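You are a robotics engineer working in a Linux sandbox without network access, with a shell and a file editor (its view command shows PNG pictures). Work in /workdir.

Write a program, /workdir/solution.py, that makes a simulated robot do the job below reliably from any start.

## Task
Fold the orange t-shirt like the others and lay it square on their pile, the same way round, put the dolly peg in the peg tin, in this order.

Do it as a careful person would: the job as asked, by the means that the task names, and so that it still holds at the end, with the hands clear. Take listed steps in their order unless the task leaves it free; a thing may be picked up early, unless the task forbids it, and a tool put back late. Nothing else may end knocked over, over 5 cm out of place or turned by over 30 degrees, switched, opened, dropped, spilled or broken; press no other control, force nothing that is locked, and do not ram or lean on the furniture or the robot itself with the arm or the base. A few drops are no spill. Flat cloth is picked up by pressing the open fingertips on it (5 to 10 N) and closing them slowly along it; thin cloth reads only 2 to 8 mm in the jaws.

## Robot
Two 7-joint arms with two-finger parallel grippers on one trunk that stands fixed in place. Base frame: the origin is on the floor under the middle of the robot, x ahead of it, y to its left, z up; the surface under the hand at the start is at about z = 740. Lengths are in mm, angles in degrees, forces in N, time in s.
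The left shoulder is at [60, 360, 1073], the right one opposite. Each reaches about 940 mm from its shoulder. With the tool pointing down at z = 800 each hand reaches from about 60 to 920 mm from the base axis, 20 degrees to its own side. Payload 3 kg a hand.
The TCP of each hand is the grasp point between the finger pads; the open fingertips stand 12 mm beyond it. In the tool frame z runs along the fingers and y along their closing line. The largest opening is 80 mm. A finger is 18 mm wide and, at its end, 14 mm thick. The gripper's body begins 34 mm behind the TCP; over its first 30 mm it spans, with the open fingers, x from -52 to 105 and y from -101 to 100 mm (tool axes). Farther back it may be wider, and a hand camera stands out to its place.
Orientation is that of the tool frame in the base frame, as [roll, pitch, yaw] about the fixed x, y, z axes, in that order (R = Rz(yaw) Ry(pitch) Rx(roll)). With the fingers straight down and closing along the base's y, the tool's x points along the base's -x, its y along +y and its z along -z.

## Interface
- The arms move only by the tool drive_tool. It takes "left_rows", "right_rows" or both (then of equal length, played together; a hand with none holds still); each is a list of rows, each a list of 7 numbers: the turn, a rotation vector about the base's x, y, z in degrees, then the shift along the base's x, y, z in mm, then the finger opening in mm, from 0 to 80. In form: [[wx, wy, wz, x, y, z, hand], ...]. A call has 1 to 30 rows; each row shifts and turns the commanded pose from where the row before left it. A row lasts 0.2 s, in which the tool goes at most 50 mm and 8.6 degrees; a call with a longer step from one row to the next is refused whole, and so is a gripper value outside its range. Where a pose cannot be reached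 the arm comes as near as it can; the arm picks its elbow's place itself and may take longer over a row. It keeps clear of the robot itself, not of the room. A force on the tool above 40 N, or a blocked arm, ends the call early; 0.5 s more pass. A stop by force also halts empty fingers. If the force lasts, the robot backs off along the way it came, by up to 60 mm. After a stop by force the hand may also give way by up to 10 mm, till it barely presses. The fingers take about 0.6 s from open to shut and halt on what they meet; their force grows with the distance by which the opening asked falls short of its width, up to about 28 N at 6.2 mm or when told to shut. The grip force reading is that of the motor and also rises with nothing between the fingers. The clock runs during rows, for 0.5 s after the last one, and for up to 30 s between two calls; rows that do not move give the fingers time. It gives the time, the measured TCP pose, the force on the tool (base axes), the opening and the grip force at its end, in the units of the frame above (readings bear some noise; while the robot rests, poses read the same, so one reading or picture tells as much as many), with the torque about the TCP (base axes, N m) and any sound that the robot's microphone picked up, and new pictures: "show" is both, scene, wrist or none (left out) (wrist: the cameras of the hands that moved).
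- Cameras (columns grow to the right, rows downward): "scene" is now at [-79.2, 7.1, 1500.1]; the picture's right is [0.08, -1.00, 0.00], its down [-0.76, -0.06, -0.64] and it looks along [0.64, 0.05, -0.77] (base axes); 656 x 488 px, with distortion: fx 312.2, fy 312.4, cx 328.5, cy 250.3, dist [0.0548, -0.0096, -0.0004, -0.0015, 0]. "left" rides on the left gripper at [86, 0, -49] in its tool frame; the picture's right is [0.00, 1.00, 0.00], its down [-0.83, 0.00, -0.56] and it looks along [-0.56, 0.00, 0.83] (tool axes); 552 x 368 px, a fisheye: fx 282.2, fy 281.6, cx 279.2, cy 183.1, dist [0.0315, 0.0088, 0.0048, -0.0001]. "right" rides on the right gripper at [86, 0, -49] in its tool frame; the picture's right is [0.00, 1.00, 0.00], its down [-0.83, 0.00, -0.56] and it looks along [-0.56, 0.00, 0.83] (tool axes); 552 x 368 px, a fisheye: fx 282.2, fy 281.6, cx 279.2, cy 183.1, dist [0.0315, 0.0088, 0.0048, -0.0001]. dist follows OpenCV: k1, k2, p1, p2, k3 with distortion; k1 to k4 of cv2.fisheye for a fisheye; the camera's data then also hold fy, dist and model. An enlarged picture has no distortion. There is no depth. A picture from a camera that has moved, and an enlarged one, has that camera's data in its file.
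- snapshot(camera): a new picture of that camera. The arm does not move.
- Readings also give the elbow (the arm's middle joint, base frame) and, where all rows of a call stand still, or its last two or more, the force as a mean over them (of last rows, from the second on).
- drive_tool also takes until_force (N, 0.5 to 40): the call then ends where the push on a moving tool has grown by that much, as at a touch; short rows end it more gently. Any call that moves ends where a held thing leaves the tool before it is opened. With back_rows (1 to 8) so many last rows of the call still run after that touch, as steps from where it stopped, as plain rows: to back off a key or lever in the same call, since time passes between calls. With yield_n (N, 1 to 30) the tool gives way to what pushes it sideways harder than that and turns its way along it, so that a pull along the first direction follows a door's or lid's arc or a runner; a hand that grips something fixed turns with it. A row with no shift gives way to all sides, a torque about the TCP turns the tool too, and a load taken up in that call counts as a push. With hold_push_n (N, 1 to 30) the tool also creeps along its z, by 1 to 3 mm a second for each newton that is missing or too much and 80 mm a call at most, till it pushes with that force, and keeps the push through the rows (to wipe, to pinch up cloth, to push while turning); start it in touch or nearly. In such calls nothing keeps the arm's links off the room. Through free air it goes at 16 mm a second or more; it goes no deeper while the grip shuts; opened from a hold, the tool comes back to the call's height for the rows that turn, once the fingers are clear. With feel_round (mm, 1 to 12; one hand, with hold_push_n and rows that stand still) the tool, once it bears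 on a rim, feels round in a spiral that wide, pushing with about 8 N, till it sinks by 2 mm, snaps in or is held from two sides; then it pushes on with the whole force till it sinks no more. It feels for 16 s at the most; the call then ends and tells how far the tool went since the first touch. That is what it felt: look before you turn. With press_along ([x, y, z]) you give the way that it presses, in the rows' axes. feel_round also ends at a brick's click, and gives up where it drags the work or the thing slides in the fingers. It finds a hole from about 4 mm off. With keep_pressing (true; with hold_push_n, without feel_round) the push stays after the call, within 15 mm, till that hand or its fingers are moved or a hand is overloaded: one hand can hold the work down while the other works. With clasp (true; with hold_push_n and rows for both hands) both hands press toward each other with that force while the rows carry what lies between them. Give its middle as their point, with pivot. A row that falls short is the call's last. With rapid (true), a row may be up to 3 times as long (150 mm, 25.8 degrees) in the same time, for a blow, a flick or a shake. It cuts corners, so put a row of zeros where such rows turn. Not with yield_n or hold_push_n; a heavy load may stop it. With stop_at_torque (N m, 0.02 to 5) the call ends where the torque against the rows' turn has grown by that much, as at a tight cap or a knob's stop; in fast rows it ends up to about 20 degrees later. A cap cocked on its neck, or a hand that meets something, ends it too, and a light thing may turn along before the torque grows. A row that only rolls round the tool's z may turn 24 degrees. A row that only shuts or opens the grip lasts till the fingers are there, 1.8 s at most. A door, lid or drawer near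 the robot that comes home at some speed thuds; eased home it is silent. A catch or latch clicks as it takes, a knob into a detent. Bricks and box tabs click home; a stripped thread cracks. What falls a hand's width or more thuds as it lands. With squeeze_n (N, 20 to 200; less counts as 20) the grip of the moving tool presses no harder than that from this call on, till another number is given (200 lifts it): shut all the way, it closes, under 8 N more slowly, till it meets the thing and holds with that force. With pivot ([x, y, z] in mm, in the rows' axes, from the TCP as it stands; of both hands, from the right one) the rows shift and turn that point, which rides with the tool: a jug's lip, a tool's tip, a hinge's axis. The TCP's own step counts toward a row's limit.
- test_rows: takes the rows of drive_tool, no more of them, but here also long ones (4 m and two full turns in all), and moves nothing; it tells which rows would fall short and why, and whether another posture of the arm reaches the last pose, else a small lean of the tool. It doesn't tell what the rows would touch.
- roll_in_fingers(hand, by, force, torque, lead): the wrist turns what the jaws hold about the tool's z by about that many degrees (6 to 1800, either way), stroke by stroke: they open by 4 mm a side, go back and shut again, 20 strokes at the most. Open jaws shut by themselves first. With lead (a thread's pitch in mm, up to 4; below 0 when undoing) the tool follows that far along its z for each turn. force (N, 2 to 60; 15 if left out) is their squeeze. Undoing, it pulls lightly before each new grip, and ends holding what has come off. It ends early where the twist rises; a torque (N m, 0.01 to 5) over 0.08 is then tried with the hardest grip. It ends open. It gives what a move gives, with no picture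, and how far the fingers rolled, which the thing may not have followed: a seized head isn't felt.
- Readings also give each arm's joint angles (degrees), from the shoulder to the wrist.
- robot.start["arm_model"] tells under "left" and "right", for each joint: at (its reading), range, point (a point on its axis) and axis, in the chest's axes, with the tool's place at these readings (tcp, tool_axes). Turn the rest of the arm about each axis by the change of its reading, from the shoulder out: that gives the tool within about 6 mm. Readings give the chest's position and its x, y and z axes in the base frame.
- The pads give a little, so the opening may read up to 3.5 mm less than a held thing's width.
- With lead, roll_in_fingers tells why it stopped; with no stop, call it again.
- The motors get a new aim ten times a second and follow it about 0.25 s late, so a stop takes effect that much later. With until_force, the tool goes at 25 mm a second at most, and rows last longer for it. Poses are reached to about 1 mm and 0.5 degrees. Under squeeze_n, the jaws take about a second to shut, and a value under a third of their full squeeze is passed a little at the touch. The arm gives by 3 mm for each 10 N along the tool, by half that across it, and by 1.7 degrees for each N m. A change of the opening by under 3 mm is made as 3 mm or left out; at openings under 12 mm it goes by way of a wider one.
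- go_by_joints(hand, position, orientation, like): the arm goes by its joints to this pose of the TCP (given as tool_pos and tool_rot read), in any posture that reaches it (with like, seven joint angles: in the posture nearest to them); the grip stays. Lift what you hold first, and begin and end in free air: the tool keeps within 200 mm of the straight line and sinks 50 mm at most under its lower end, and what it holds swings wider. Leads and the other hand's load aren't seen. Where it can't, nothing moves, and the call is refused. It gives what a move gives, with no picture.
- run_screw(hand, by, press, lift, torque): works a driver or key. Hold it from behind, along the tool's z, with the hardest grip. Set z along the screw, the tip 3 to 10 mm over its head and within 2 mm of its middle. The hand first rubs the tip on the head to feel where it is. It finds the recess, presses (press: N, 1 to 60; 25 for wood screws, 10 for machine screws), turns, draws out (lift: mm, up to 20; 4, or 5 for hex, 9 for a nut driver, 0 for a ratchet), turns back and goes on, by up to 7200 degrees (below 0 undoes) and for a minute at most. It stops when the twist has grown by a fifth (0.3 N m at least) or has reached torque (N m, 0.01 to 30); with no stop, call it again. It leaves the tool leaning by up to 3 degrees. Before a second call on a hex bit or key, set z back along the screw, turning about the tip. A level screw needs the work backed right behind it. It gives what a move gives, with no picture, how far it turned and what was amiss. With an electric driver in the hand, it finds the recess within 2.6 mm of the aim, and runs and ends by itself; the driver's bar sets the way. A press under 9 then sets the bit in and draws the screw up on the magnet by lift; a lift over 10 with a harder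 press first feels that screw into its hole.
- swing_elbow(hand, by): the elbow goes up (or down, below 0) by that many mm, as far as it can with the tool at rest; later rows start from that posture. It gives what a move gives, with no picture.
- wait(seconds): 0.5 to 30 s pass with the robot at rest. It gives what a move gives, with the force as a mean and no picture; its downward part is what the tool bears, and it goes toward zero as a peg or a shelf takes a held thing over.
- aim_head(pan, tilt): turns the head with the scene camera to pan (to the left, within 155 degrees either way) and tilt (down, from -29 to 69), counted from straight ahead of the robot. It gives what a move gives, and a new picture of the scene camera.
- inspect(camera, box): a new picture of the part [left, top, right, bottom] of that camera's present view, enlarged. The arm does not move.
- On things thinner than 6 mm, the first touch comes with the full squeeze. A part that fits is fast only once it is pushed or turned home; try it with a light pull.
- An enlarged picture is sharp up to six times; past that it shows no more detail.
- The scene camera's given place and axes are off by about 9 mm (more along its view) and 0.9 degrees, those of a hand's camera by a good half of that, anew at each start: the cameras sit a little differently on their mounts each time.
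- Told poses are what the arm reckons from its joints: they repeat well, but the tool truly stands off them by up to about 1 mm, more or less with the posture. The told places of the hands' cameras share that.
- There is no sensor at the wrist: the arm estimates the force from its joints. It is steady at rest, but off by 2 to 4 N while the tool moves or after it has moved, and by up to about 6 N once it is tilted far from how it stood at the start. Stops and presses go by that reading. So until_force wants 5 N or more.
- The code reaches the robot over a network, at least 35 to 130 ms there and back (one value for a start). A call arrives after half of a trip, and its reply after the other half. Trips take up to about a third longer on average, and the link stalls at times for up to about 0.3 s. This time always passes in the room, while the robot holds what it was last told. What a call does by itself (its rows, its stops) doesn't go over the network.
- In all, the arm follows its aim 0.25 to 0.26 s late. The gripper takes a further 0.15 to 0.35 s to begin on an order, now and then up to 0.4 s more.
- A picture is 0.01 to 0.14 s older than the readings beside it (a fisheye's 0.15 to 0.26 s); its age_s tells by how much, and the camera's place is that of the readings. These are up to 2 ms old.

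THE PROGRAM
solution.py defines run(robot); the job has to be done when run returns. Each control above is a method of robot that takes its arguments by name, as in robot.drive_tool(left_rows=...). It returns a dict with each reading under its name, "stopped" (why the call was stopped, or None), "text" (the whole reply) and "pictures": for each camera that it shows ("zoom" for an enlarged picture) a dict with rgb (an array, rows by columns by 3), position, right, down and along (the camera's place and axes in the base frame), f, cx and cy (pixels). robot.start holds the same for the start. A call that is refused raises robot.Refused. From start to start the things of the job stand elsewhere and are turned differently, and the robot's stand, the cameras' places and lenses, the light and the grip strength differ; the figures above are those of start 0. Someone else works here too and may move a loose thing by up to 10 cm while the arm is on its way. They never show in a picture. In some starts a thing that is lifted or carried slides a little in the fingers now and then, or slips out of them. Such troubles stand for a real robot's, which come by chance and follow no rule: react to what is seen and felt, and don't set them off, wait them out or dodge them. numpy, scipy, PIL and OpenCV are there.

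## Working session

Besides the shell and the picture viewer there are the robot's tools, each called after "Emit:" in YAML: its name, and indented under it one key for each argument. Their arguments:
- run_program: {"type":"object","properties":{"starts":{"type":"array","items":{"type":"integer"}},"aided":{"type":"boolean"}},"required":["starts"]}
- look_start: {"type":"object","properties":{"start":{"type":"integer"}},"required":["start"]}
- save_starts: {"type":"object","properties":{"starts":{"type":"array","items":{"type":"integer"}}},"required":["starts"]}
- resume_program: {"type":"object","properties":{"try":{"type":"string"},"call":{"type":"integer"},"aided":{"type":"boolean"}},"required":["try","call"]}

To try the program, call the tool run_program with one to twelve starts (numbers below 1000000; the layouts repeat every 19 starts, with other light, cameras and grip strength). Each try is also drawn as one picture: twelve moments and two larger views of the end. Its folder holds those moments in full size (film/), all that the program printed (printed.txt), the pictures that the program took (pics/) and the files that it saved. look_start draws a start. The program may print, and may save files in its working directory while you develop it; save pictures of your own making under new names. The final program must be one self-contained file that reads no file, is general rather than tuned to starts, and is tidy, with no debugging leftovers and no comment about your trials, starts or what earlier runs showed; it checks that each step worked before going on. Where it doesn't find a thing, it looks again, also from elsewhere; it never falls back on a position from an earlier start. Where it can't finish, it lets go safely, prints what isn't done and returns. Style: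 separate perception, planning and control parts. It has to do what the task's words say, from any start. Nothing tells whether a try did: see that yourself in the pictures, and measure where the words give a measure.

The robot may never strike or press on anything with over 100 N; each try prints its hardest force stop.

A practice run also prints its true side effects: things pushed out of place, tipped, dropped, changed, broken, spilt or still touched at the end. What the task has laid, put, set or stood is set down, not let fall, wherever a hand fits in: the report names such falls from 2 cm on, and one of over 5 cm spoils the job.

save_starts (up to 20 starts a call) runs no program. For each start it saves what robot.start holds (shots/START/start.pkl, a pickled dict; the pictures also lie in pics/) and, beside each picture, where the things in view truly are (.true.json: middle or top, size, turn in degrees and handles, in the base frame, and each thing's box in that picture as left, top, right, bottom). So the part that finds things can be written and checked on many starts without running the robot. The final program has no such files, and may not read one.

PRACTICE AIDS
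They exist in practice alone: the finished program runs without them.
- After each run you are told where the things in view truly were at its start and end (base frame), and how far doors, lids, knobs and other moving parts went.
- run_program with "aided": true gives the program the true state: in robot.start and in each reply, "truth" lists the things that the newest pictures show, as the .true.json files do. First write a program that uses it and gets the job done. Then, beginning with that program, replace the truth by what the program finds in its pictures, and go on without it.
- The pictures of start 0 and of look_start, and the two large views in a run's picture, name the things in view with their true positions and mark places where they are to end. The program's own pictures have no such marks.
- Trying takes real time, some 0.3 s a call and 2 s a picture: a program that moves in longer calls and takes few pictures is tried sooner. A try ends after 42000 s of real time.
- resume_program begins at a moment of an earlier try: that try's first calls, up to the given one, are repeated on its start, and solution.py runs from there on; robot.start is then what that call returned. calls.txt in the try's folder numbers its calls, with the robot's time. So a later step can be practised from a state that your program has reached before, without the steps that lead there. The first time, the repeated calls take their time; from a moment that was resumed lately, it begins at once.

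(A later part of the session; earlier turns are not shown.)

```bash
cd /workdir && cat src/b2_things.py
```

```text
def without_drift(tints, seen, grid):
    """Colours against that of the bare table nearby, which drifts from place to place with the light."""
    drift, window = np.zeros_like(tints), (int(110 / grid.cell),) * 2
    for _ in range(4):
        bare = without_specks(seen & np.all(np.abs(tints - drift) < BARE, -1), grid, 40).astype(np.float32)
        drift = cv2.blur(tints * bare[..., None], window) / (cv2.blur(bare, window) + 0.08)[..., None]
    return tints - drift


def blobs(mask, grid, least):
    """The connected parts of a mask that cover at least that many square mm, largest first."""
    _, labels, sizes, _ = cv2.connectedComponentsWithStats(mask.astype(np.uint8))
    areas = sizes[1:, cv2.CC_STAT_AREA] * grid.cell ** 2
    return [labels == index + 1 for index in np.argsort(-areas) if areas[index] >= least]


def find_blob(mask, grid, areas, name):
    """The outline of the largest part of a mask whose area lies in a range."""
    parts = [part for part in blobs(mask, grid, areas[0]) if part.sum() * grid.cell ** 2 < areas[1]]
    if not parts:
        raise Setback(f'{name} is not in sight')
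    return grid.outline(parts[0])


def depth_inside(mask, grid):
    return np.minimum(cv2.distanceTransform(mask.astype(np.uint8), cv2.DIST_L2, 5), 1e4) * grid.cell


def without_specks(mask, grid, size):
    cells = int(size / grid.cell) | 1
    return cv2.morphologyEx(mask.astype(np.uint8), cv2.MORPH_OPEN, np.ones((cells, cells), np.uint8)) > 0


class Sight:
    """A view laid on a level of the table and sorted by colour."""

    def __init__(self, view, table_tint, grid, z):
        self.view, self.table_tint, self.grid = view, table_tint, grid
        self.rgb, self.seen = view.from_above(grid, z)
        warm, green = np.moveaxis(without_drift(tint(self.rgb) - table_tint, self.seen, grid), -1, 0)
        self.greenness = green
        self.bare = self.seen & (np.abs(warm) < 0.16) & (np.abs(green) < 0.06)
        self.orange = without_specks(self.seen & (warm > 0.8) & (np.abs(green + 0.04) < 0.17), grid, 3)
        self.yellow = without_specks(self.seen & (warm > 0.7) & (green > 0.14), grid, 3)
        self.wood = without_specks(self.seen & (np.abs(warm - 0.62) < 0.28) & (np.abs(green - 0.04) < 0.09), grid, 3)
        self.green = without_specks(self.seen & (warm < 0.45) & (green > 0.19), grid, 3)

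    def on_level(self, z):
        return Sight(self.view, self.table_tint, self.grid, z)


class TableMap:
    """Where the table is and what stands on it."""

    GRID = Grid((150, -1050), (1150, 900), 3.0)

    def __init__(self, sights):
        grid = self.GRID
        self.sights = sights
        bare = blobs(without_specks(self.agreed('bare', 0.3), grid, 12), grid, 1e5)
        if not bare:
            raise Setback('the table is not in sight')
        rows = np.flatnonzero(bare[0].any(1))
        near = grid.points[rows, bare[0][rows].argmax(1)]
        slope, offset = stats.siegelslopes(near[:, 0], near[:, 1])
        outline = grid.outline(bare[0] & (grid.points @ (1, -slope) >= offset))
        self.top = grid.fill(cv2.convexHull(outline.astype(np.float32))[:, 0])
        self.from_edge = depth_inside(self.top, grid) - depth_inside(~self.top, grid)
        self.far_edge = np.where(self.top, grid.points[..., 0], 0).max(1)
        self._set_things(self.top & ~bare[0], self.agreed('yellow') | self.agreed('wood'))

    def agreed(self, colour, share=0.5):
        seen = sum(sight.seen.astype(int) for sight in self.sights)
        return sum(getattr(sight, colour).astype(int) for sight in self.sights) > share * seen

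    def _find(self, colour, areas, name):
        return find_blob(self.agreed(colour) & (self.from_edge > -9), self.GRID, areas, name).mean(0)

    def find_shirt(self):
        return self._find('orange', (6e3, 3e5), 'the orange shirt')

    def find_pile(self):
        return self._find('green', (15e3, 9e4), 'the pile of shirts')

    def find_tin(self):
        return self._find('yellow', (6e3, 4e4), 'the peg tin')

    def find_peg(self):
        ground = self.agreed('bare') | self.agreed('yellow')
        return find_peg([self.agreed('wood', share) & self.top for share in (0.3, 0.5)], ground, self.GRID).origin

    def _set_things(self, things, low):
        grid = self.GRID
        self.things, self.low = without_specks(things & (self.from_edge > 9), grid, 8), low
        tall = without_specks(self.things & (depth_inside(~without_specks(low, grid, 8), grid) > 15), grid, 8)
        self.from_things, self.from_tall = (depth_inside(~mask, grid) - depth_inside(mask, grid)
                                            for mask in (self.things, tall))

    def update(self, sight):
        """Take in what has moved; what the shirt hides stays as it was last seen."""
        sight = Sight(sight.view, sight.table_tint, self.GRID, TABLE)
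        known = ndimage.minimum_filter(sight.seen, 5)
        known &= depth_inside(~ndimage.binary_fill_holes(sight.orange), self.GRID) > 25
        self._set_things(np.where(known, ~sight.bare, self.things),
                         np.where(known, sight.yellow | sight.wood, self.low))

    def leave_out(self, polygon):
        self._set_things(self.things & ~self.GRID.fill(polygon), self.low)

    def clearance(self, points, tall=False):
        """How far points are from all things, or from those that are taller than the tin."""
        return self.GRID.read(self.from_tall if tall else self.from_things, points)

    def inset(self, points):
        return self.GRID.read(self.from_edge, points)

    def overreach(self, points):
        """How far points reach beyond the table's far edge, behind which tall things may stand."""
        rows = self.far_edge > np.median(self.far_edge) - 100
        return (points[:, 0] - np.interp(points[:, 1], self.GRID.points[rows, 0, 1], self.far_edge[rows])).max()

    def room(self, points):
        return np.minimum(self.clearance(points), self.inset(points))
```

```bash
cd /workdir && ls src dev && cat src/b3_shirt.py src/b4_slab.py
```

```text
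dev:
base.py
cols.py
e1.py
e10.py
e11.py
e12.py
e13.py
e2.py
e3.py
e4.py
e5.py
e6.py
e7.py
e8.py
e9.py
ed.py
fold.sh
hook.py
key.py
last.sh
lay.py
mk.sh
mock.py
mont.py
pick.py
rows.py
s1.py
s2.py
s3.py
s4.py
s5.py
s6.py
s7.py
sum.sh
t1.py
t2.py
t3.py
t4.py
t5.py
t6.py
t7.py
t8.py
up.sh

src:
a_common.py
b1_view.py
b2_things.py
b3_shirt.py
b4_slab.py
c1_plan.py
c2_fold.py
d1_arms.py
e1_unfold.py
e2_fold.py
def mirrored(half):
    return np.vstack([half, np.array(half, float)[::-1] * (1, -1)])


# The cut of the t-shirt: x runs from the hem to the collar. TRUNK leaves out the sleeves' loose ends.
SHIRT_LENGTH, HEM, CUFF, SHOULDER_END, PRINT = 435.0, (0.0, 158.0), (310.0, 225.0), (402.0, 133.0), (290.0, 0.0)
SHIRT = mirrored([HEM, (265, 160), (255, 192), (337, 246), SHOULDER_END, (SHIRT_LENGTH, 56), (423, 25)])
TRUNK = mirrored([HEM, (265, 160), (270, 182), (368, 188), SHOULDER_END, (SHIRT_LENGTH, 56), (423, 25)])
# The outline of the collar: x runs from between its tips toward the hem.
COLLAR = mirrored([(19, 84), (12, 64), (0, 55), (4, 38), (6, 12)])

Edge = namedtuple('Edge', 'point inward')


class Cloth:
    """The orange shirt as seen from above."""

    def __init__(self, sight):
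        self.sight, self.grid = sight, sight.grid
        self.outline = find_blob(sight.orange, sight.grid, (3e3, 3e5), 'the orange shirt')
        self.mask = self.grid.fill(self.outline)
        self.points = self.grid.points[self.mask]
        self.middle = self.points.mean(0)
        self.area = len(self.points) * self.grid.cell ** 2
        self.print_shows = bool(blobs(without_specks(self.mask & ~sight.orange & ~sight.bare, self.grid, 9),
                                      self.grid, 400))

    def innermost(self):
        return self.points[np.argmax(depth_inside(self.mask, self.grid)[self.mask])]

    def edge_at(self, point, radius=45.0):
        """The edge at a point of the outline, and the share of a disc there that is cloth."""
        near = self.points[length(self.points - point) < radius]
        return Edge(point, heading(near.mean(0) - point)), len(near) * (self.grid.cell / radius) ** 2 / np.pi

    def tips(self, cost):
        """The corners that stick out, first those that are sharp and whose place costs little."""
        hull = cv2.convexHull(self.outline.astype(np.float32))[:, 0].astype(float)
        ranked = sorted(map(self.edge_at, hull), key=lambda tip: 300 * tip[1] + cost(tip[0].point))
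        tips = []
        for edge, _ in ranked:
            if all(length(edge.point - tip.point) > 40 for tip in tips):
                tips.append(edge)
        return tips

    def outermost(self, near, direction, radius):
        """The point of the outline near a place that lies farthest in a direction."""
        distance = length(self.outline - near)
        close = self.outline[distance <= max(radius, distance.min() + 10)]
        return close[np.argmax(close @ unit(direction))]


def cut(polygon, normal, offset):
    """The part of a polygon where point @ normal <= offset."""
    over = polygon @ normal - offset
    part = []
    for a, b, over_a, over_b in zip(polygon, np.roll(polygon, -1, 0), over, np.roll(over, -1)):
        if over_a <= 0:
            part.append(a)
        if over_a * over_b < 0:
            part.append(a + (b - a) * over_a / (over_a - over_b))
    return np.reshape(part, (-1, 2))


class Lie(namedtuple('Lie', 'x y angle scale_x scale_y crease_angle crease_offset')):
    """How the shirt lies: spread out, with what is beyond one straight crease turned over."""

    NO_CREASE = 1000.0

    def beyond(self, points):
        return np.asarray(points) @ unit(self.crease_angle) - self.crease_offset

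    def to_table(self, points):
        folded = points - 2 * np.maximum(self.beyond(points), 0)[..., None] * unit(self.crease_angle)
        return turned(folded * (self.scale_x, self.scale_y), self.angle) + (self.x, self.y)

    def layers(self, shape):
        normal = unit(self.crease_angle)
        return [self.to_table(cut(shape, sign * normal, sign * self.crease_offset)) for sign in (1, -1)]

    def misfit(self, mask, grid):
        """The share of the seen cloth that this lie fails to explain."""
        trunk, whole = grid.fill(*self.layers(TRUNK)), grid.fill(*self.layers(SHIRT))
        wrong = (trunk & ~mask).sum() + (mask & ~whole).sum() + 0.3 * (whole & ~trunk & ~mask).sum()
        return wrong / mask.sum() + 3 * ((self.scale_x - 0.98) ** 2 + (self.scale_y - 0.98) ** 2)


class LieFinder:
    """Fits the shirt's cut to its outline: coarsely over all creases and turns, then finely."""

    STEP = 5

    def __init__(self):
        grid = Grid((-500, -600), (900, 600), 6.0)
        self.lies = [Lie(0, 0, 0, 0.98, 0.98, 0, Lie.NO_CREASE)]
        for angle in range(0, 180, 10):
            along = SHIRT @ unit(angle)
            self.lies += [Lie(0, 0, 0, 0.98, 0.98, angle, offset)
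                          for offset in np.arange(along.min() + 50, along.max() - 40, 20)]
        self.middles, self.spectra, self.areas = map(np.array, zip(*(
            self._signature(grid.fill(*lie.layers(SHIRT)), grid) for lie in self.lies)))

    def _signature(self, mask, grid):
        middle = grid.points[mask].mean(0)
        radii = np.arange(5.0, 340.0, 10.0)
        rings = middle + radii[:, None, None] * unit(np.arange(0, 360, self.STEP)).T
        polar = grid.read(mask.astype(np.float32), rings) * np.sqrt(radii)[:, None]
        return middle, np.fft.rfft(polar), (polar ** 2).sum()

    def fit(self, cloth, creased):
        """The best lie with or without a crease, and its misfit."""
        grid = Grid(cloth.middle - 360, cloth.middle + 360, 4.0)
        mask = grid.fill(cloth.outline[::4])
        middle, spectrum, _ = self._signature(mask, grid)
        wrong = self.areas[:, None] - 2 * np.fft.irfft((spectrum * self.spectra.conj()).sum(1))
        wrong[ndimage.minimum_filter1d(wrong, 9, axis=1, mode='wrap') < wrong] = np.inf
        wrong[slice(0, 1) if creased else slice(1, None)] = np.inf
        fits = []
        for index, turn in zip(*np.unravel_index(np.argsort(wrong, None)[:16 if creased else 3], wrong.shape)):
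            x, y = middle - turned(self.middles[index], turn * self.STEP)
            rough = self.lies[index]._replace(x=x, y=y, angle=turn * self.STEP)
            fits.append(self._refine(rough, mask, grid, 7 if creased else 5))
        return min(fits, key=lambda fit: fit[1])

    @staticmethod
    def _refine(rough, mask, grid, free):
        pivot = np.array([SHIRT_LENGTH / 2, 0.0])

        def varied(change):
            lie = Lie(*(np.array(rough) + np.pad(change, (0, 7 - free)) * (12, 12, 4, 0.03, 0.03, 5, 12)))
            lie = lie._replace(crease_offset=lie.crease_offset
                               + pivot @ (unit(lie.crease_angle) - unit(rough.crease_angle)))
            x, y = rough.to_table(pivot) - lie.to_table(pivot) + 2 * np.array(lie[:2]) - rough[:2]
            return lie._replace(x=x, y=y)

        best = optimize.minimize(lambda change: varied(change).misfit(mask, grid), np.zeros(free),
                                 method='Nelder-Mead', options={'initial_simplex': np.eye(free + 1, free, -1),
                                                                'xatol': 0.05, 'fatol': 1e-3, 'maxfev': 250})
        return varied(best.x), best.fun


def cover_depth(lie, part, point):
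    """How deep a point on the table lies within the layer that a part of the cut does not belong to."""
    cover = lie.layers(TRUNK)[int(lie.beyond(part) <= 0)].astype(np.float32)
    return cv2.pointPolygonTest(cover, point, True) if len(cover) > 2 else -np.inf


def find_collar(outline, rough):
    """The collar near a rough frame (origin between its tips, x toward the hem), and how far the outline is off it."""
    grid = Grid(rough.origin - 170, rough.origin + 170, 1.0)
    mask = grid.fill(outline)
    inside = depth_inside(mask, grid) - depth_inside(~mask, grid)
    profile = np.concatenate([np.linspace(a, b, 5) for a, b in zip(COLLAR, COLLAR[1:])])
    origins = rough.to_table(Grid((-40, -40), (41, 41), 2.0).points.reshape(-1, 2))
    fits = []
    for angle in rough.angle + np.arange(-16, 17, 2):
        misses = np.sqrt(np.mean(grid.read(inside, origins[:, None] + turned(profile, angle)) ** 2, 1))
        fits.append((Frame(origins[np.argmin(misses)], angle), misses.min()))
    return min(fits, key=lambda fit: fit[1])


def collar_of(cloth, lie):
    top, below = lie.to_table(np.array([[SHIRT_LENGTH, 0.0], [SHIRT_LENGTH - 10, 0.0]]))
    return find_collar(cloth.outline, Frame(top, heading(below - top)))


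def lies_face_up(cloth, lie, point):
    return cloth.print_shows == (lie.beyond(point) * lie.beyond(PRINT) > 0)


def right_and_left(cloth, lie):
    """The signs of the cut's y on the wearer's right and left."""
    return (1, -1) if cloth.print_shows == (lie.beyond(PRINT) <= 0) else (-1, 1)


def cuffs_of(cloth, lie):
    return lie.to_table(np.array([(CUFF[0], side * CUFF[1]) for side in right_and_left(cloth, lie)]))


def shoulder_holds(cloth, lie):
    """Pairs of free edges on the wearer's right and left shoulder, the best first."""
    collar, miss = collar_of(cloth, lie)
    options = {1: [], -1: []}
    for side, out in itertools.product(options, (80, 96, 112, 130, 150)):
        place = collar.to_table((0.5 * out - 26, side * out))
        edge = Edge(cloth.outline[np.argmin(length(cloth.outline - place))], collar.angle)
        covered = cover_depth(lie, (SHIRT_LENGTH, 0), edge.point + 26 * unit(edge.inward))
        if miss < 4.6 and covered < 10 and length(edge.point - place) < 25:
            options[side].append((abs(out - 112) + 3 * max(covered + 15, 0), edge))
    order = -1 if lies_face_up(cloth, lie, (SHIRT_LENGTH, 0)) else 1
    pairs = sorted(itertools.product(*options.values()), key=lambda pair: pair[0][0] + pair[1][0])
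    return [[edge for _, edge in pair[::order]] for pair in pairs]


def hem_holds(cloth, lie):
    """The pair of edges beside the wearer's right and left corner of the hem, if both lie free."""
    edges = []
    for side in right_and_left(cloth, lie):
        inside = np.array([25, (HEM[1] - 25) * side])
        place, within, above, aside = lie.to_table(inside + [(-25, 25 * side), (0, 0), (1, 0), (0, -15 * side)])
        corner = cloth.outermost(place, heading(place - within), 50)
        if length(corner - place) > 55 or cover_depth(lie, inside, within) > -8:
            return []
        edges.append(Edge(corner + aside - within, heading(above - within)))
    return [edges]


def reach_out(outline, frame, along, side):
    """How far an outline reaches from a frame's x axis to one side, around a place along it."""
    x, y = frame.from_table(outline).T
    return (side * y[np.abs(x - along) < 20]).max(initial=0)


class Slab:
    """Something oblong as seen from above: its frame lies at its middle, with x along its straight sides."""

    def __init__(self, outline, about=None):
        middle, sides, angle = cv2.minAreaRect(outline.astype(np.float32))
        about = angle + 90 * (sides[1] > sides[0]) if about is None else about
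        frame = Frame(np.array(middle), about + wrap(angle - about, 90))
        local = frame.from_table(outline)
        flanks = local[np.abs(local[:, 0]) < local[:, 0].max() - 35]
        if len(flanks) > 40:
            slopes = [stats.siegelslopes(*flanks[flanks[:, 1] * side > 0][::3].T[::-1])[0] for side in (1, -1)]
            frame = Frame(frame.origin, frame.angle + heading((1.0, np.mean(slopes))))
            local = frame.from_table(outline)
        self.outline = outline
        self.frame = Frame(frame.to_table((local.min(0) + local.max(0)) / 2), frame.angle)
        self.size = np.ptp(local, axis=0)
        self.fullness = cv2.contourArea(outline.astype(np.float32)) / self.size.prod()

    def bulge(self):
        """The most by which a part of either side, or of the end that x points away from, stands out of the rest."""
        grid = Grid(-self.size / 2, self.size / 2, 1.0)
        mask = grid.fill(self.frame.from_table(self.outline))
        return max(np.median(side.argmax(0)) for side in (mask, mask[::-1], mask.T))

    def collar(self, direction=1):
        """The collar at the end toward which x points, or at the other end, and how far the outline is off it."""
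        end = self.frame.to_table((direction * self.size[0] / 2, 0))
        return find_collar(self.outline, Frame(end, self.frame.angle + 90 + 90 * direction))

    def collar_first(self):
        return self if self.collar()[1] < self.collar(-1)[1] else Slab(self.outline, self.frame.angle + 180)


def creased_share(cloth, slab):
    """The share of a folded shirt's top, away from its collar, print and rim, that shows sharp shadows."""
    light = np.log(cloth.sight.rgb[..., 0].astype(np.float32) + 6)
    sharp = ndimage.gaussian_gradient_magnitude(light, 2.0) > 0.035
    neck = slab.frame.to_table((slab.size[0] / 2, 0))
    plain = (depth_inside(cloth.sight.orange, cloth.grid) > 14) & (length(cloth.grid.points - neck) > 95)
    return (sharp & plain).sum() / (plain.sum() + 1)


def faults_of_fold(cloth, slab, pile):
    """In what a folded shirt is unlike those on the pile."""
    collar, miss = slab.collar()
    checks = {'its size is wrong': np.all(np.abs(slab.size - pile.size - 6) < 18),
              'it is not square': slab.fullness > 0.8,
              'something sticks out': slab.bulge() < 15,
              'its collar is not in the middle': miss < 7 and abs(slab.frame.from_table(collar.origin)[1]) < 20,
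              'its front is not on top': cloth.print_shows,
              'it is not smooth': creased_share(cloth, slab) < 0.05}
    return [fault for fault, fine in checks.items() if not fine]


def edge_offset(slab, pile):
    """The most by which a corner of a slab lies off the pile's edges."""
    corners = np.array([(1, 1), (1, -1), (-1, -1), (-1, 1)]) / 2
    return np.abs(pile.frame.from_table(slab.frame.to_table(corners * slab.size)) - corners * pile.size).max()


def find_peg(masks, ground, grid):
    """The dolly peg: in one of the masks of wood, a thing of its length and width with its ground all round it."""
    found = []
    for wood in masks:
        for part in blobs(ndimage.binary_closing(wood, np.ones((int(6 / grid.cell) | 1,) * 2)), grid, 500):
            middle, sides, angle = cv2.minAreaRect(grid.points[part].astype(np.float32))
            around = ground[np.abs(depth_inside(~part, grid) - 12) < 4].mean()
            unlike = abs(max(sides) - PEG_LENGTH) / 30 + abs(min(sides) - PEG_WIDTH) / 20 + 2 * (1 - around)
            if unlike < 1.3:
                found.append((unlike, Frame(np.array(middle), angle + 90 * (sides[1] > sides[0]))))
    if not found:
        raise Setback('the dolly peg is not in sight')
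    return min(found, key=lambda option: option[0])[1]


def lies_in(peg, tin):
    ends = peg.to_table([(-PEG_LENGTH / 2, 0), (PEG_LENGTH / 2, 0)])
    return np.all(np.abs(tin.frame.from_table(ends)) < tin.size / 2)


def is_in_place(tin, sight):
    """Whether a close view shows the tin's yellow where the tin was seen before, and not beside it."""
    beyond = (np.abs(tin.frame.from_table(sight.grid.points[sight.yellow])) - tin.size / 2).max(-1)
    return (beyond < 0).sum() > 1500 and (beyond > 6).sum() < 150
```

```bash
cd /workdir && cat src/c1_plan.py src/c2_fold.py
```

```text
# ======================================================================================
# Planning
# ======================================================================================

SHOULDER = {hand: np.array([60.0, 360.0 * side, 1073.0]) for hand, side in SIDE.items()}
UPPER_ARM, FOREARM, WRIST_BACK, WRIST_ASIDE = 326.6, 392.8, 207.0, 88.0
LEAST_STRETCH, MOST_STRETCH, ARM_RADIUS = 245.0, 703.0, 52.0
YAW_RANGE = 145.0
THING_HEIGHT, MOST_OVERREACH = 55.0, 35.0
HOP_Z, TRAVEL_Z = TABLE + 90.0, TABLE + 290.0
PARKING = {hand: make_pose((300.0, 600.0 * side), TABLE + 320, -45.0 * side) for hand, side in SIDE.items()}
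# The underside of the gripper's body and of its camera, in the tool frame.
UNDERSIDE = np.array([(x, y, -34.0) for x in (-34, 34) for y in range(-100, 101, 25)]
                     + [(x, y, -34.0) for x in (-52, 70, 105) for y in (-24, 24)])

Pinch = namedtuple('Pinch', 'pose slide width cost')


def yaw_middle(hand, point):
    """The yaw at which the wrist's last joint stands in the middle of its range."""
    return heading(point[:2] - SHOULDER[hand][:2]) - 45.0 * SIDE[hand]


def within_wrist(hand, point, yaw):
    middle = yaw_middle(hand, point)
    return middle + wrap(yaw - middle)


def wrist_of(hand, pose):
    """The middle of the wrist, and the direction of its hinge toward the other arm."""
    along = tool_axes(pose)[:, 2]
    flange = pose[:3] - WRIST_BACK * along
    hinge = np.cross(along, flange - SHOULDER[hand])
    hinge /= length(hinge)
    return flange - WRIST_ASIDE * np.cross(hinge, along), hinge * SIDE[hand]


def stretch_of(hand, pose):
    return length(wrist_of(hand, pose)[0] - SHOULDER[hand])


def in_reach(hand, pose):
    return (LEAST_STRETCH <= stretch_of(hand, pose) <= MOST_STRETCH
            and abs(pose[3] - yaw_middle(hand, pose)) <= YAW_RANGE)


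def eased(hand, pose):
    """The pose turned into the wrist's range, and leaning to or from the shoulder as far as its reach needs."""
    pose = pose.copy()
    middle = yaw_middle(hand, pose)
    pose[3] = np.clip(pose[3], middle - YAW_RANGE + 1, middle + YAW_RANGE - 1)
    step = unit(heading(SHOULDER[hand][:2] - pose[:2])) * (2.0 if stretch_of(hand, pose) > FOREARM else -2.0)
    while length(pose[4:]) < 54 and not in_reach(hand, pose):
        pose[4:] += step
    return pose


def posture(hand, pose):
    """Roughly the joint angles with which the arm holds a pose with its elbow up, and the place of that elbow."""
    reach = wrist_of(hand, pose)[0] - SHOULDER[hand]
    span, bearing = length(reach), heading(reach)
    at_shoulder, at_elbow = (np.degrees(np.arccos(np.clip((UPPER_ARM ** 2 + a ** 2 - b ** 2) / (2 * UPPER_ARM * a), -1, 1)))
                             for a, b in ((span, FOREARM), (FOREARM, span)))
    slant = heading((reach[2], length(reach[:2]))) - at_shoulder
    upper, elbow = slant - 14.6, 206.8 - at_elbow
    angles = [-SIDE[hand] * bearing, upper, 0.0, elbow, 0.0, 180 - upper - elbow + pose[4:] @ unit(bearing),
              SIDE[hand] * (pose[3] - bearing)]
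    up, out = UPPER_ARM * unit(slant)
    return angles, SHOULDER[hand] + (*(out * unit(bearing)), up)


def arm_balls(hand, pose):
    """The middles of a row of balls that covers the forearm and the hand."""
    (wrist, hinge), elbow = wrist_of(hand, pose), posture(hand, pose)[1]
    in_hand = [(0, 0, -240), (0, 0, -140), (0, 55, -70), (0, -55, -70), (60, 0, -70)]
    return np.vstack([np.linspace(elbow, wrist + 80 * hinge, 5), wrist, in_base(pose, in_hand)])


def gap_between(balls, others):
    return length(balls[:, None] - others).min() - 2 * ARM_RADIUS


def arm_gap(poses):
    return gap_between(*itertools.starmap(arm_balls, poses.items()))


def parted(poses, gap, lean=0.0, shift=0.0):
    """Both hands' poses, leaning or shifted apart in steps of that size till the arms keep a gap."""
    away = unit(heading(poses['left'] - poses['right']))
    for count in range(9):
        step = count * make_pose(shift * away, 0.0, 0.0, lean * away)
        apart = {hand: eased(hand, poses[hand] + side * step) for hand, side in SIDE.items()}
        if arm_gap(apart) > gap:
            break
    return apart


def plan_going_on(ways, poses):
    """The rest of the ways from where a move fell short, with the hands leaning apart up to their last poses."""
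    lean = make_pose((0, 0), 0, 0, 6 * unit(heading(poses['left'] - poses['right'])))
    passed = np.argmin(sum(length((way - poses[hand])[:, :3]) for hand, way in ways.items()))
    return {hand: [pose + SIDE[hand] * lean for pose in (poses[hand], *way[passed + 1:-1])] + way[-1:]
            for hand, way in ways.items()}


def in_base(pose, points):
    return pose[:3] + np.asarray(points) @ tool_axes(pose).T


def is_clear(pose, width, table, headroom=14.0):
    """Whether the hand keeps off the table with its body, and off what stands on and behind it altogether."""
    body = in_base(pose, UNDERSIDE)
    points = np.vstack([body, in_base(pose, [(x, side * (width / 2 + 14), 10) for x in (-9, 9) for side in (-1, 1)])])
    return body[:, 2].min() > TABLE + headroom and table.overreach(body) < MOST_OVERREACH and all(
        np.all(table.clearance(points[points[:, 2] < top, :2], tall) > 14)
        for top, tall in ((TIN_RIM + 8, False), (TABLE + THING_HEIGHT, True)))


def plan_letting_go(hand, pose, table):
    """The pose brought within reach, drawn back and raised till the hand's body is off the cloth and other things."""
    pose = eased(hand, pose)
    pose[0] -= max(table.overreach(in_base(pose, UNDERSIDE)) + 15 - MOST_OVERREACH, 0)
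    while pose[2] < HOP_Z and not is_clear(eased(hand, pose), 28.0, table, headroom=38.0):
        pose = at_height(pose, pose[2] + 3)
    return eased(hand, pose)


def camera_pose(point, height, yaw, lean=24.0):
    """The pose that holds the hand's camera over a point; at this lean it looks straight down past the fingers."""
    pose = make_pose(point, TABLE + height, yaw, lean * unit(yaw))
    pose[:3] -= tool_axes(pose) @ CAMERA
    return pose


def plan_look(hand, point, height, yaw_now):
    """A pose from which the hand's camera sees a point from above, or from as near there as it gets."""
    easy = SHOULDER[hand][:2] + (450.0, 0.0)
    for share in np.linspace(0, 1, 21):
        for yaw in sorted(range(-270, 271, 15), key=lambda yaw: abs(yaw - yaw_now)):
            pose = camera_pose(point + share * (easy - point), height, yaw)
            if in_reach(hand, pose):
                return pose
    raise Setback('there is no pose to look from')


def picture_box(pose, point, radius):
    """The part of the hand camera's picture that shows a circle on the table."""
    circle = np.column_stack([point + radius * unit(np.arange(0, 360, 15)).T, np.full(24, TABLE)])
    rays = ((circle - pose[:3]) @ tool_axes(pose) - CAMERA) @ CAMERA_AXES.T
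    across = length(rays[:, :2])[:, None]
    pixels = PICTURE_SIZE / 2 + FOCAL_LENGTH * rays[:, :2] / across * np.arctan2(across, rays[:, 2:])
    pixels = np.clip(pixels, 0, PICTURE_SIZE - 1)
    return [int(value) for value in (*pixels.min(0), *pixels.max(0))]


def make_pinch(hand, spot, closing, flip, lean, width=40.0, tilt=1.5):
    """A pinch of an edge: the inner finger stays on the cloth at the spot, the outer one scoops the edge up to it.

    The tilt lowers the outer finger, but not onto the table, where it would jam as it slides.
    """
    slide = (width / 2 - 4) * unit(closing)
    pose = make_pose(spot - width / 2 * unit(closing), TABLE + 12, within_wrist(hand, spot, closing + flip),
                     lean * unit(closing + 90) - tilt * unit(closing))
    return Pinch(pose, slide, width, 0.0)


def possible_pinches(hand, edge, depth, table, yaw_wanted, swivel, **style):
    """The pinches of an edge that are within reach and clear of other things, the handiest first."""
    spot = edge.point + depth * unit(edge.inward)
    options = []
    for turn, flip, lean in itertools.product(range(-swivel, swivel + 1, 15), (-90, 90), range(-30, 31, 6)):
        pinch = make_pinch(hand, spot, edge.inward + turn, flip, lean, **style)
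        twist = 0.05 * abs(pinch.pose[3] - yaw_wanted) + 0.1 * abs(pinch.pose[3] - yaw_middle(hand, spot))
        options.append(pinch._replace(cost=abs(turn) + 1.5 * abs(lean) + twist))
    for pinch in sorted(options, key=lambda pinch: pinch.cost):
        ends = pinch.pose, pinch.pose + np.r_[pinch.slide, np.zeros(4)]
        if all(in_reach(hand, pose) and is_clear(pose, pinch.width, table) for pose in ends):
            yield pinch


def plan_pinch(hand, edge, depth, table, yaw_wanted, swivel):
    return next(possible_pinches(hand, edge, depth, table, yaw_wanted, swivel), None)


def plan_two_pinches(edges, table, swivel, **style):
    """Ever deeper pinches of two edges by the left and the right hand, with the cameras turned outward."""
    ahead = wrap(heading(edges[0].point - edges[1].point) - 90)
    plans = []
    for depth in (26, 34, 42):
        options = [[(pinch, arm_balls(hand, pinch.pose))
                    for pinch in possible_pinches(hand, edge, depth, table, ahead - 90 * SIDE[hand], swivel, **style)
                    if abs(pinch.pose[3] - ahead + 90 * SIDE[hand]) < 90] for hand, edge in zip(HANDS, edges)]
        pairs = sorted(itertools.product(*options), key=lambda pair: pair[0][0].cost + pair[1][0].cost)
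        best = next((pair for pair in pairs if gap_between(pair[0][1], pair[1][1]) > 14), None)
        if best is None:
            break
        plans.append({hand: pinch for hand, (pinch, _) in zip(HANDS, best)})
    return plans


def plan_lane(table):
    """Where to spread the shirt: the frame's origin is at the collar and its x runs to the hem."""
    def along_lane(shape):
        points = np.concatenate([np.linspace(a, b, 5) for a, b in zip(shape, np.roll(shape, -1, 0))])
        return points * (-1, 1) + (SHIRT_LENGTH, 0)

    def lack(have, want):
        return np.maximum(want - have, 0) ** 2

    origins = Grid((220, -650), (620, 450), 10.0).points.reshape(-1, 1, 2)
    best = []
    for angle in range(-30, 31, 3):
        trunk, whole = (origins + turned(along_lane(shape), angle) for shape in (TRUNK, SHIRT))
        cost = 20 * lack(table.inset(trunk).min(1), 25) + lack(table.clearance(trunk).min(1), 80)
        cost += lack(table.clearance(whole).min(1), 40) + 2.5 * angle ** 2
        for hand, side in SIDE.items():
            near, far = (length(origins[:, 0] + turned((along, 75 * side), angle) - SHOULDER[hand][:2])
                         for along in (20, SHIRT_LENGTH))
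            cost += 10 * lack(near, 330) + 0.1 * lack(740, far) + 2 * lack(830, far)
        best.append((cost.min(), Frame(origins[np.argmin(cost), 0], float(angle))))
    return min(best, key=lambda option: option[0])[1]


def away_from(place):
    return lambda point: -length(point - place)


def near_cuffs(right, left):
    """Which tip to hang the shirt from: with the wearer's left cuff in the right hand, its back comes to lie on top."""
    return lambda point: 3 * min(length(point - left), length(point - right) + 80)


def plan_drawing_out(lane, yaw):
    """The right hand's first and last poses for drawing the hanging shirt out, its end within the left hand's reach."""
    less = np.clip(length(lane.to_table((200, 0)) - SHOULDER['left'][:2]) - 720, 0, 100)
    return (make_pose(lane.to_table((250, 180 + less / 3)), TABLE + 550, yaw),
            make_pose(lane.to_table((150, less - 320)), TABLE + 230, yaw))


class Pair(namedtuple('Pair', 'lane yaws span')):
    """Both hands abreast of the lane."""

    def at(self, along, z, aside=0.0):
        """The hands' poses, leaning apart where the arms would meet."""
        return parted({hand: make_pose(self.lane.to_table((along, aside + side * self.span / 2)), z, self.yaws[hand])
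                       for hand, side in SIDE.items()}, 15.0, lean=3.0)


def plan_laying_away(pair, table):
    """The hands' first and last poses for laying the hanging shirt down away from the robot."""
    def cost(place):
        ends = pair.lane.to_table(np.add(place, [(0, pair.span / 2), (0, -pair.span / 2)]))
        reach = length(pair.lane.to_table(np.add(place, (-235, 0))) - SHOULDER['left'][:2])
        return (0.2 * length(np.subtract(place, (385, 0))) + 0.5 * max(reach - 820, 0)
                + max(table.overreach(ends) + 80, 0) - min(table.clearance(ends).min(), 50))

    if pair.span < 400:
        return pair.at(-20, TABLE + 450), pair.at(415, TABLE + 32)
    along, aside = min(itertools.product(range(345, 416, 10), range(-40, 81, 10)), key=cost)
    return pair.at(along - 365, TABLE + 350, aside), pair.at(along, TABLE + 32, aside)


def plan_laying_toward(pair):
    """The hands' first and last poses for laying the hanging shirt down toward the robot."""
    for along in range(540, 400, -10):
        first = pair.at(along, TABLE + 425)
        if all(in_reach(hand, first[hand]) for hand in HANDS):
            break
    return first, pair.at(45, TABLE + 26)


def plan_drawing(first, last, count=6):
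    """A way that lays hanging cloth down behind the hand: level at first, then ever steeper."""
    shares = np.linspace(0, 1, count + 1)
    return [at_height(first + share * (last - first), first[2] + share ** 1.25 * (last[2] - first[2]))
            for share in shares]


Flap = namedtuple('Flap', 'edge target arch')
FLAP_DEPTH = 24.0


def sleeve_end(points, beyond):
    """Where the sleeve reaches out farthest, in points along and out from the shirt's middle."""
    along, out = points.T
    return points[np.argmax(out - 2 * np.maximum(np.abs(along - 112) - 20, 0) - 1e3 * (out < beyond))]


def plan_flap(outline, frame, side, half_width, flat):
    """What is to be turned onto the shirt's back next on one side: the hem's corner, the sleeve or nothing.

    Flat is the outline, in the shirt's frame, from before any of it was turned over.
    """
    points = frame.from_table(outline) * (1, side)
    along, out = points.T
    hem = along[np.abs(out) < 60].max(initial=0)
    if out[along > hem - 70].max(initial=0) > half_width + 20:
        corner = points[np.argmax(along + out)]
        tip = points[np.argmax(out - 5 * np.abs(along - corner[0] + 22))]
        place, reach, crease = hem - 22, HEM[1], half_width - 4
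    elif out[along < 200].max(initial=0) > half_width + 30:
        tip = sleeve_end(points, half_width + 28)
        place, reach = sleeve_end(flat * (1, side), half_width + 28)
        place, reach, crease = place - 15, min(reach, tip[1] + 35), half_width - 3
    else:
        return None
    swing = reach - FLAP_DEPTH - crease
    target = frame.to_table((place, side * (crease - swing)))
    return Flap(Edge(frame.to_table(tip * (1, side)), frame.angle - 90 * side), target, 0.65 * swing)


def plan_arch(first, last, arch, count=7):
    """A way over half an ellipse."""
    return [first + (last - first) * (1 - cos) / 2 + (0, 0, arch * sin, 0, 0, 0)
            for cos, sin in unit(np.linspace(0, 180, count + 1)[1:]).T]


def plan_flap_hand(flap, depth, table, yaws):
    """The hand that turns a flap over most easily, its pinch and the pose at which it lets go."""
    options = []
    for hand in HANDS:
        pinch = plan_pinch(hand, flap.edge, depth, table, yaws[hand], swivel=60)
        if pinch:
            inward = unit(flap.edge.inward)
            swivel = wrap(heading(pinch.slide) - flap.edge.inward)
            target = flap.target - (depth - FLAP_DEPTH) * inward
            wanted = make_pose(target, TABLE + 38, pinch.pose[3] - swivel, 10 * inward)
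            last = plan_letting_go(hand, wanted, table)
            options.append((pinch.cost + 1.5 * length(last - wanted), hand, pinch, last))
    if not options:
        raise Setback('no hand gets at the side of the shirt')
    return min(options, key=lambda option: option[0])[1:]


def shoulder_edges(strip):
    """The edges beside the collar of a shirt whose sides are folded in, the left one first."""
    along, across = strip.frame.from_table(strip.outline).T
    edges = []
    for side in (1, -1):
        y = side * (reach_out(strip.outline, strip.frame, along.min() + 40, side) - 20)
        edges.append(Edge(strip.frame.to_table((along[np.abs(across - y) < 3].min(), y)), strip.frame.angle))
    return sorted(edges, key=lambda edge: -edge.point[1])


def plan_halving(strip, poses, table, pull=60.0, beyond=30.0):
    """The hands' ways: they pull the shirt toward its collar, then carry the shoulders over to just beyond the hem."""
    frame = strip.frame
    places = {hand: frame.from_table(pose[:2]) for hand, pose in poses.items()}
    hem_middle = np.mean([side * reach_out(strip.outline, frame, strip.size[0] / 2 - 30, side) for side in (1, -1)])
    aside = hem_middle - np.mean(list(places.values()), 0)[1]
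    ways = {hand: [] for hand in HANDS}
    for share, z in ((0, 45), (0.07, 85), (0.25, 140), (0.51, 180), (0.77, 140), (0.96, 75), (1, 38)):
        level = {hand: make_pose(frame.to_table((x - pull + share * (beyond - 2 * x), y + share * aside)),
                                 TABLE + z, poses[hand][3]) for hand, (x, y) in places.items()}
        for hand, pose in parted(level, 40.0 - 22.0 * share, lean=3.0).items():
            ways[hand].append(plan_letting_go(hand, pose, table))
    return ways


def plan_drawing_up(first, shirt, pile, side):
    """The way on which a hand lifts the folded shirt's edge over the pile and draws the rest up after it."""
    end = pile.to_table(shirt.from_table(first[:2]) - (0, 13 * side))
    yaw, way = first[3] + wrap(pile.angle - shirt.angle), length(first[:2] - end)
    return [make_pose(end + (first[:2] - end) * left / way, PILE_TOP + z, yaw)
            for left, z in V['up'](way)]


def plan_peg_grips(hand, peg, floor, table):
    """The poses in which a hand can hold a peg that lies on a floor, by how the peg then sits in the fingers."""
    grips = {}
    for flip, pitch, roll in itertools.product((0, 180), range(-30, 31, 6), (-18, 18, -12, 12, -6, 6, 0)):
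        lean = pitch * unit(peg.angle) + roll * unit(peg.angle + 90)
        z = floor + 13.5 + 0.4 * abs(roll) + 0.08 * abs(pitch)
        pose = make_pose(peg.origin, z, within_wrist(hand, peg.origin, peg.angle + flip), lean)
        pose[:2] += (z - floor - PEG_WIDTH / 2) * np.radians(lean)
        if in_reach(hand, pose) and (table is None or is_clear(pose, PEG_OPENING, table)):
            twist = abs(pose[3] - yaw_middle(hand, pose))
            grips[flip, pitch] = abs(pitch) / 2 + 2 * abs(roll) + 0.03 * twist, pose
    return grips


def plan_peg_move(peg, tin, table):
    """A hand and its poses to take the peg and to set it down: in the tin, or else where the other hand gets at it."""
    def moves(hand, places, floor, obstacles):
        takes = plan_peg_grips(hand, peg, TABLE, table)
        for extra, place in places:
            for sit, (cost, pose) in plan_peg_grips(hand, place, floor, obstacles).items():
                if sit in takes:
                    yield extra + cost + takes[sit][0], hand, takes[sit][1], pose

    in_tin = [(abs(turn), Frame(tin.origin, tin.angle + flip + turn)) for flip in (0, 180) for turn in (-15, 0, 15)]
    options = [move for hand in HANDS for move in moves(hand, in_tin, TIN_FLOOR, None)]
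    if not options:
        points = Grid((350, -400), (800, 400), 20.0).points.reshape(-1, 2)
        reach = np.max([length(points - SHOULDER[hand][:2]) for hand in HANDS], 0)
        cost = 3 * np.maximum(150 - table.room(points), 0) + np.maximum(reach - 720, 0)
        spot = points[np.argmin(cost + 0.1 * length(points - peg.origin))]
        between = [(0.1 * abs(wrap(angle - peg.angle)), Frame(spot, angle)) for angle in range(0, 360, 30)]
        if length(spot - peg.origin) > 40:
            options = [move for hand in HANDS for move in moves(hand, between, TABLE, table)]
    if not options:
        raise Setback('no hand gets at both the peg and its tin')
    return min(options, key=lambda option: option[0])[1:]


def plan_peg_way(first, last, table):
    """A low way from over one pose to over another, rising only over what is taller than the tin."""
    way = []
    for pose in np.linspace(first, last, 14):
        ends = pose[:2] + np.outer((-1, 0, 1), PEG_LENGTH / 2 * unit(pose[3]))
        blocked = table.clearance(ends, tall=True).min() < 15
        way.append(at_height(pose, pose[2] + (THING_HEIGHT + 10 if blocked else 38)))
    return way
```

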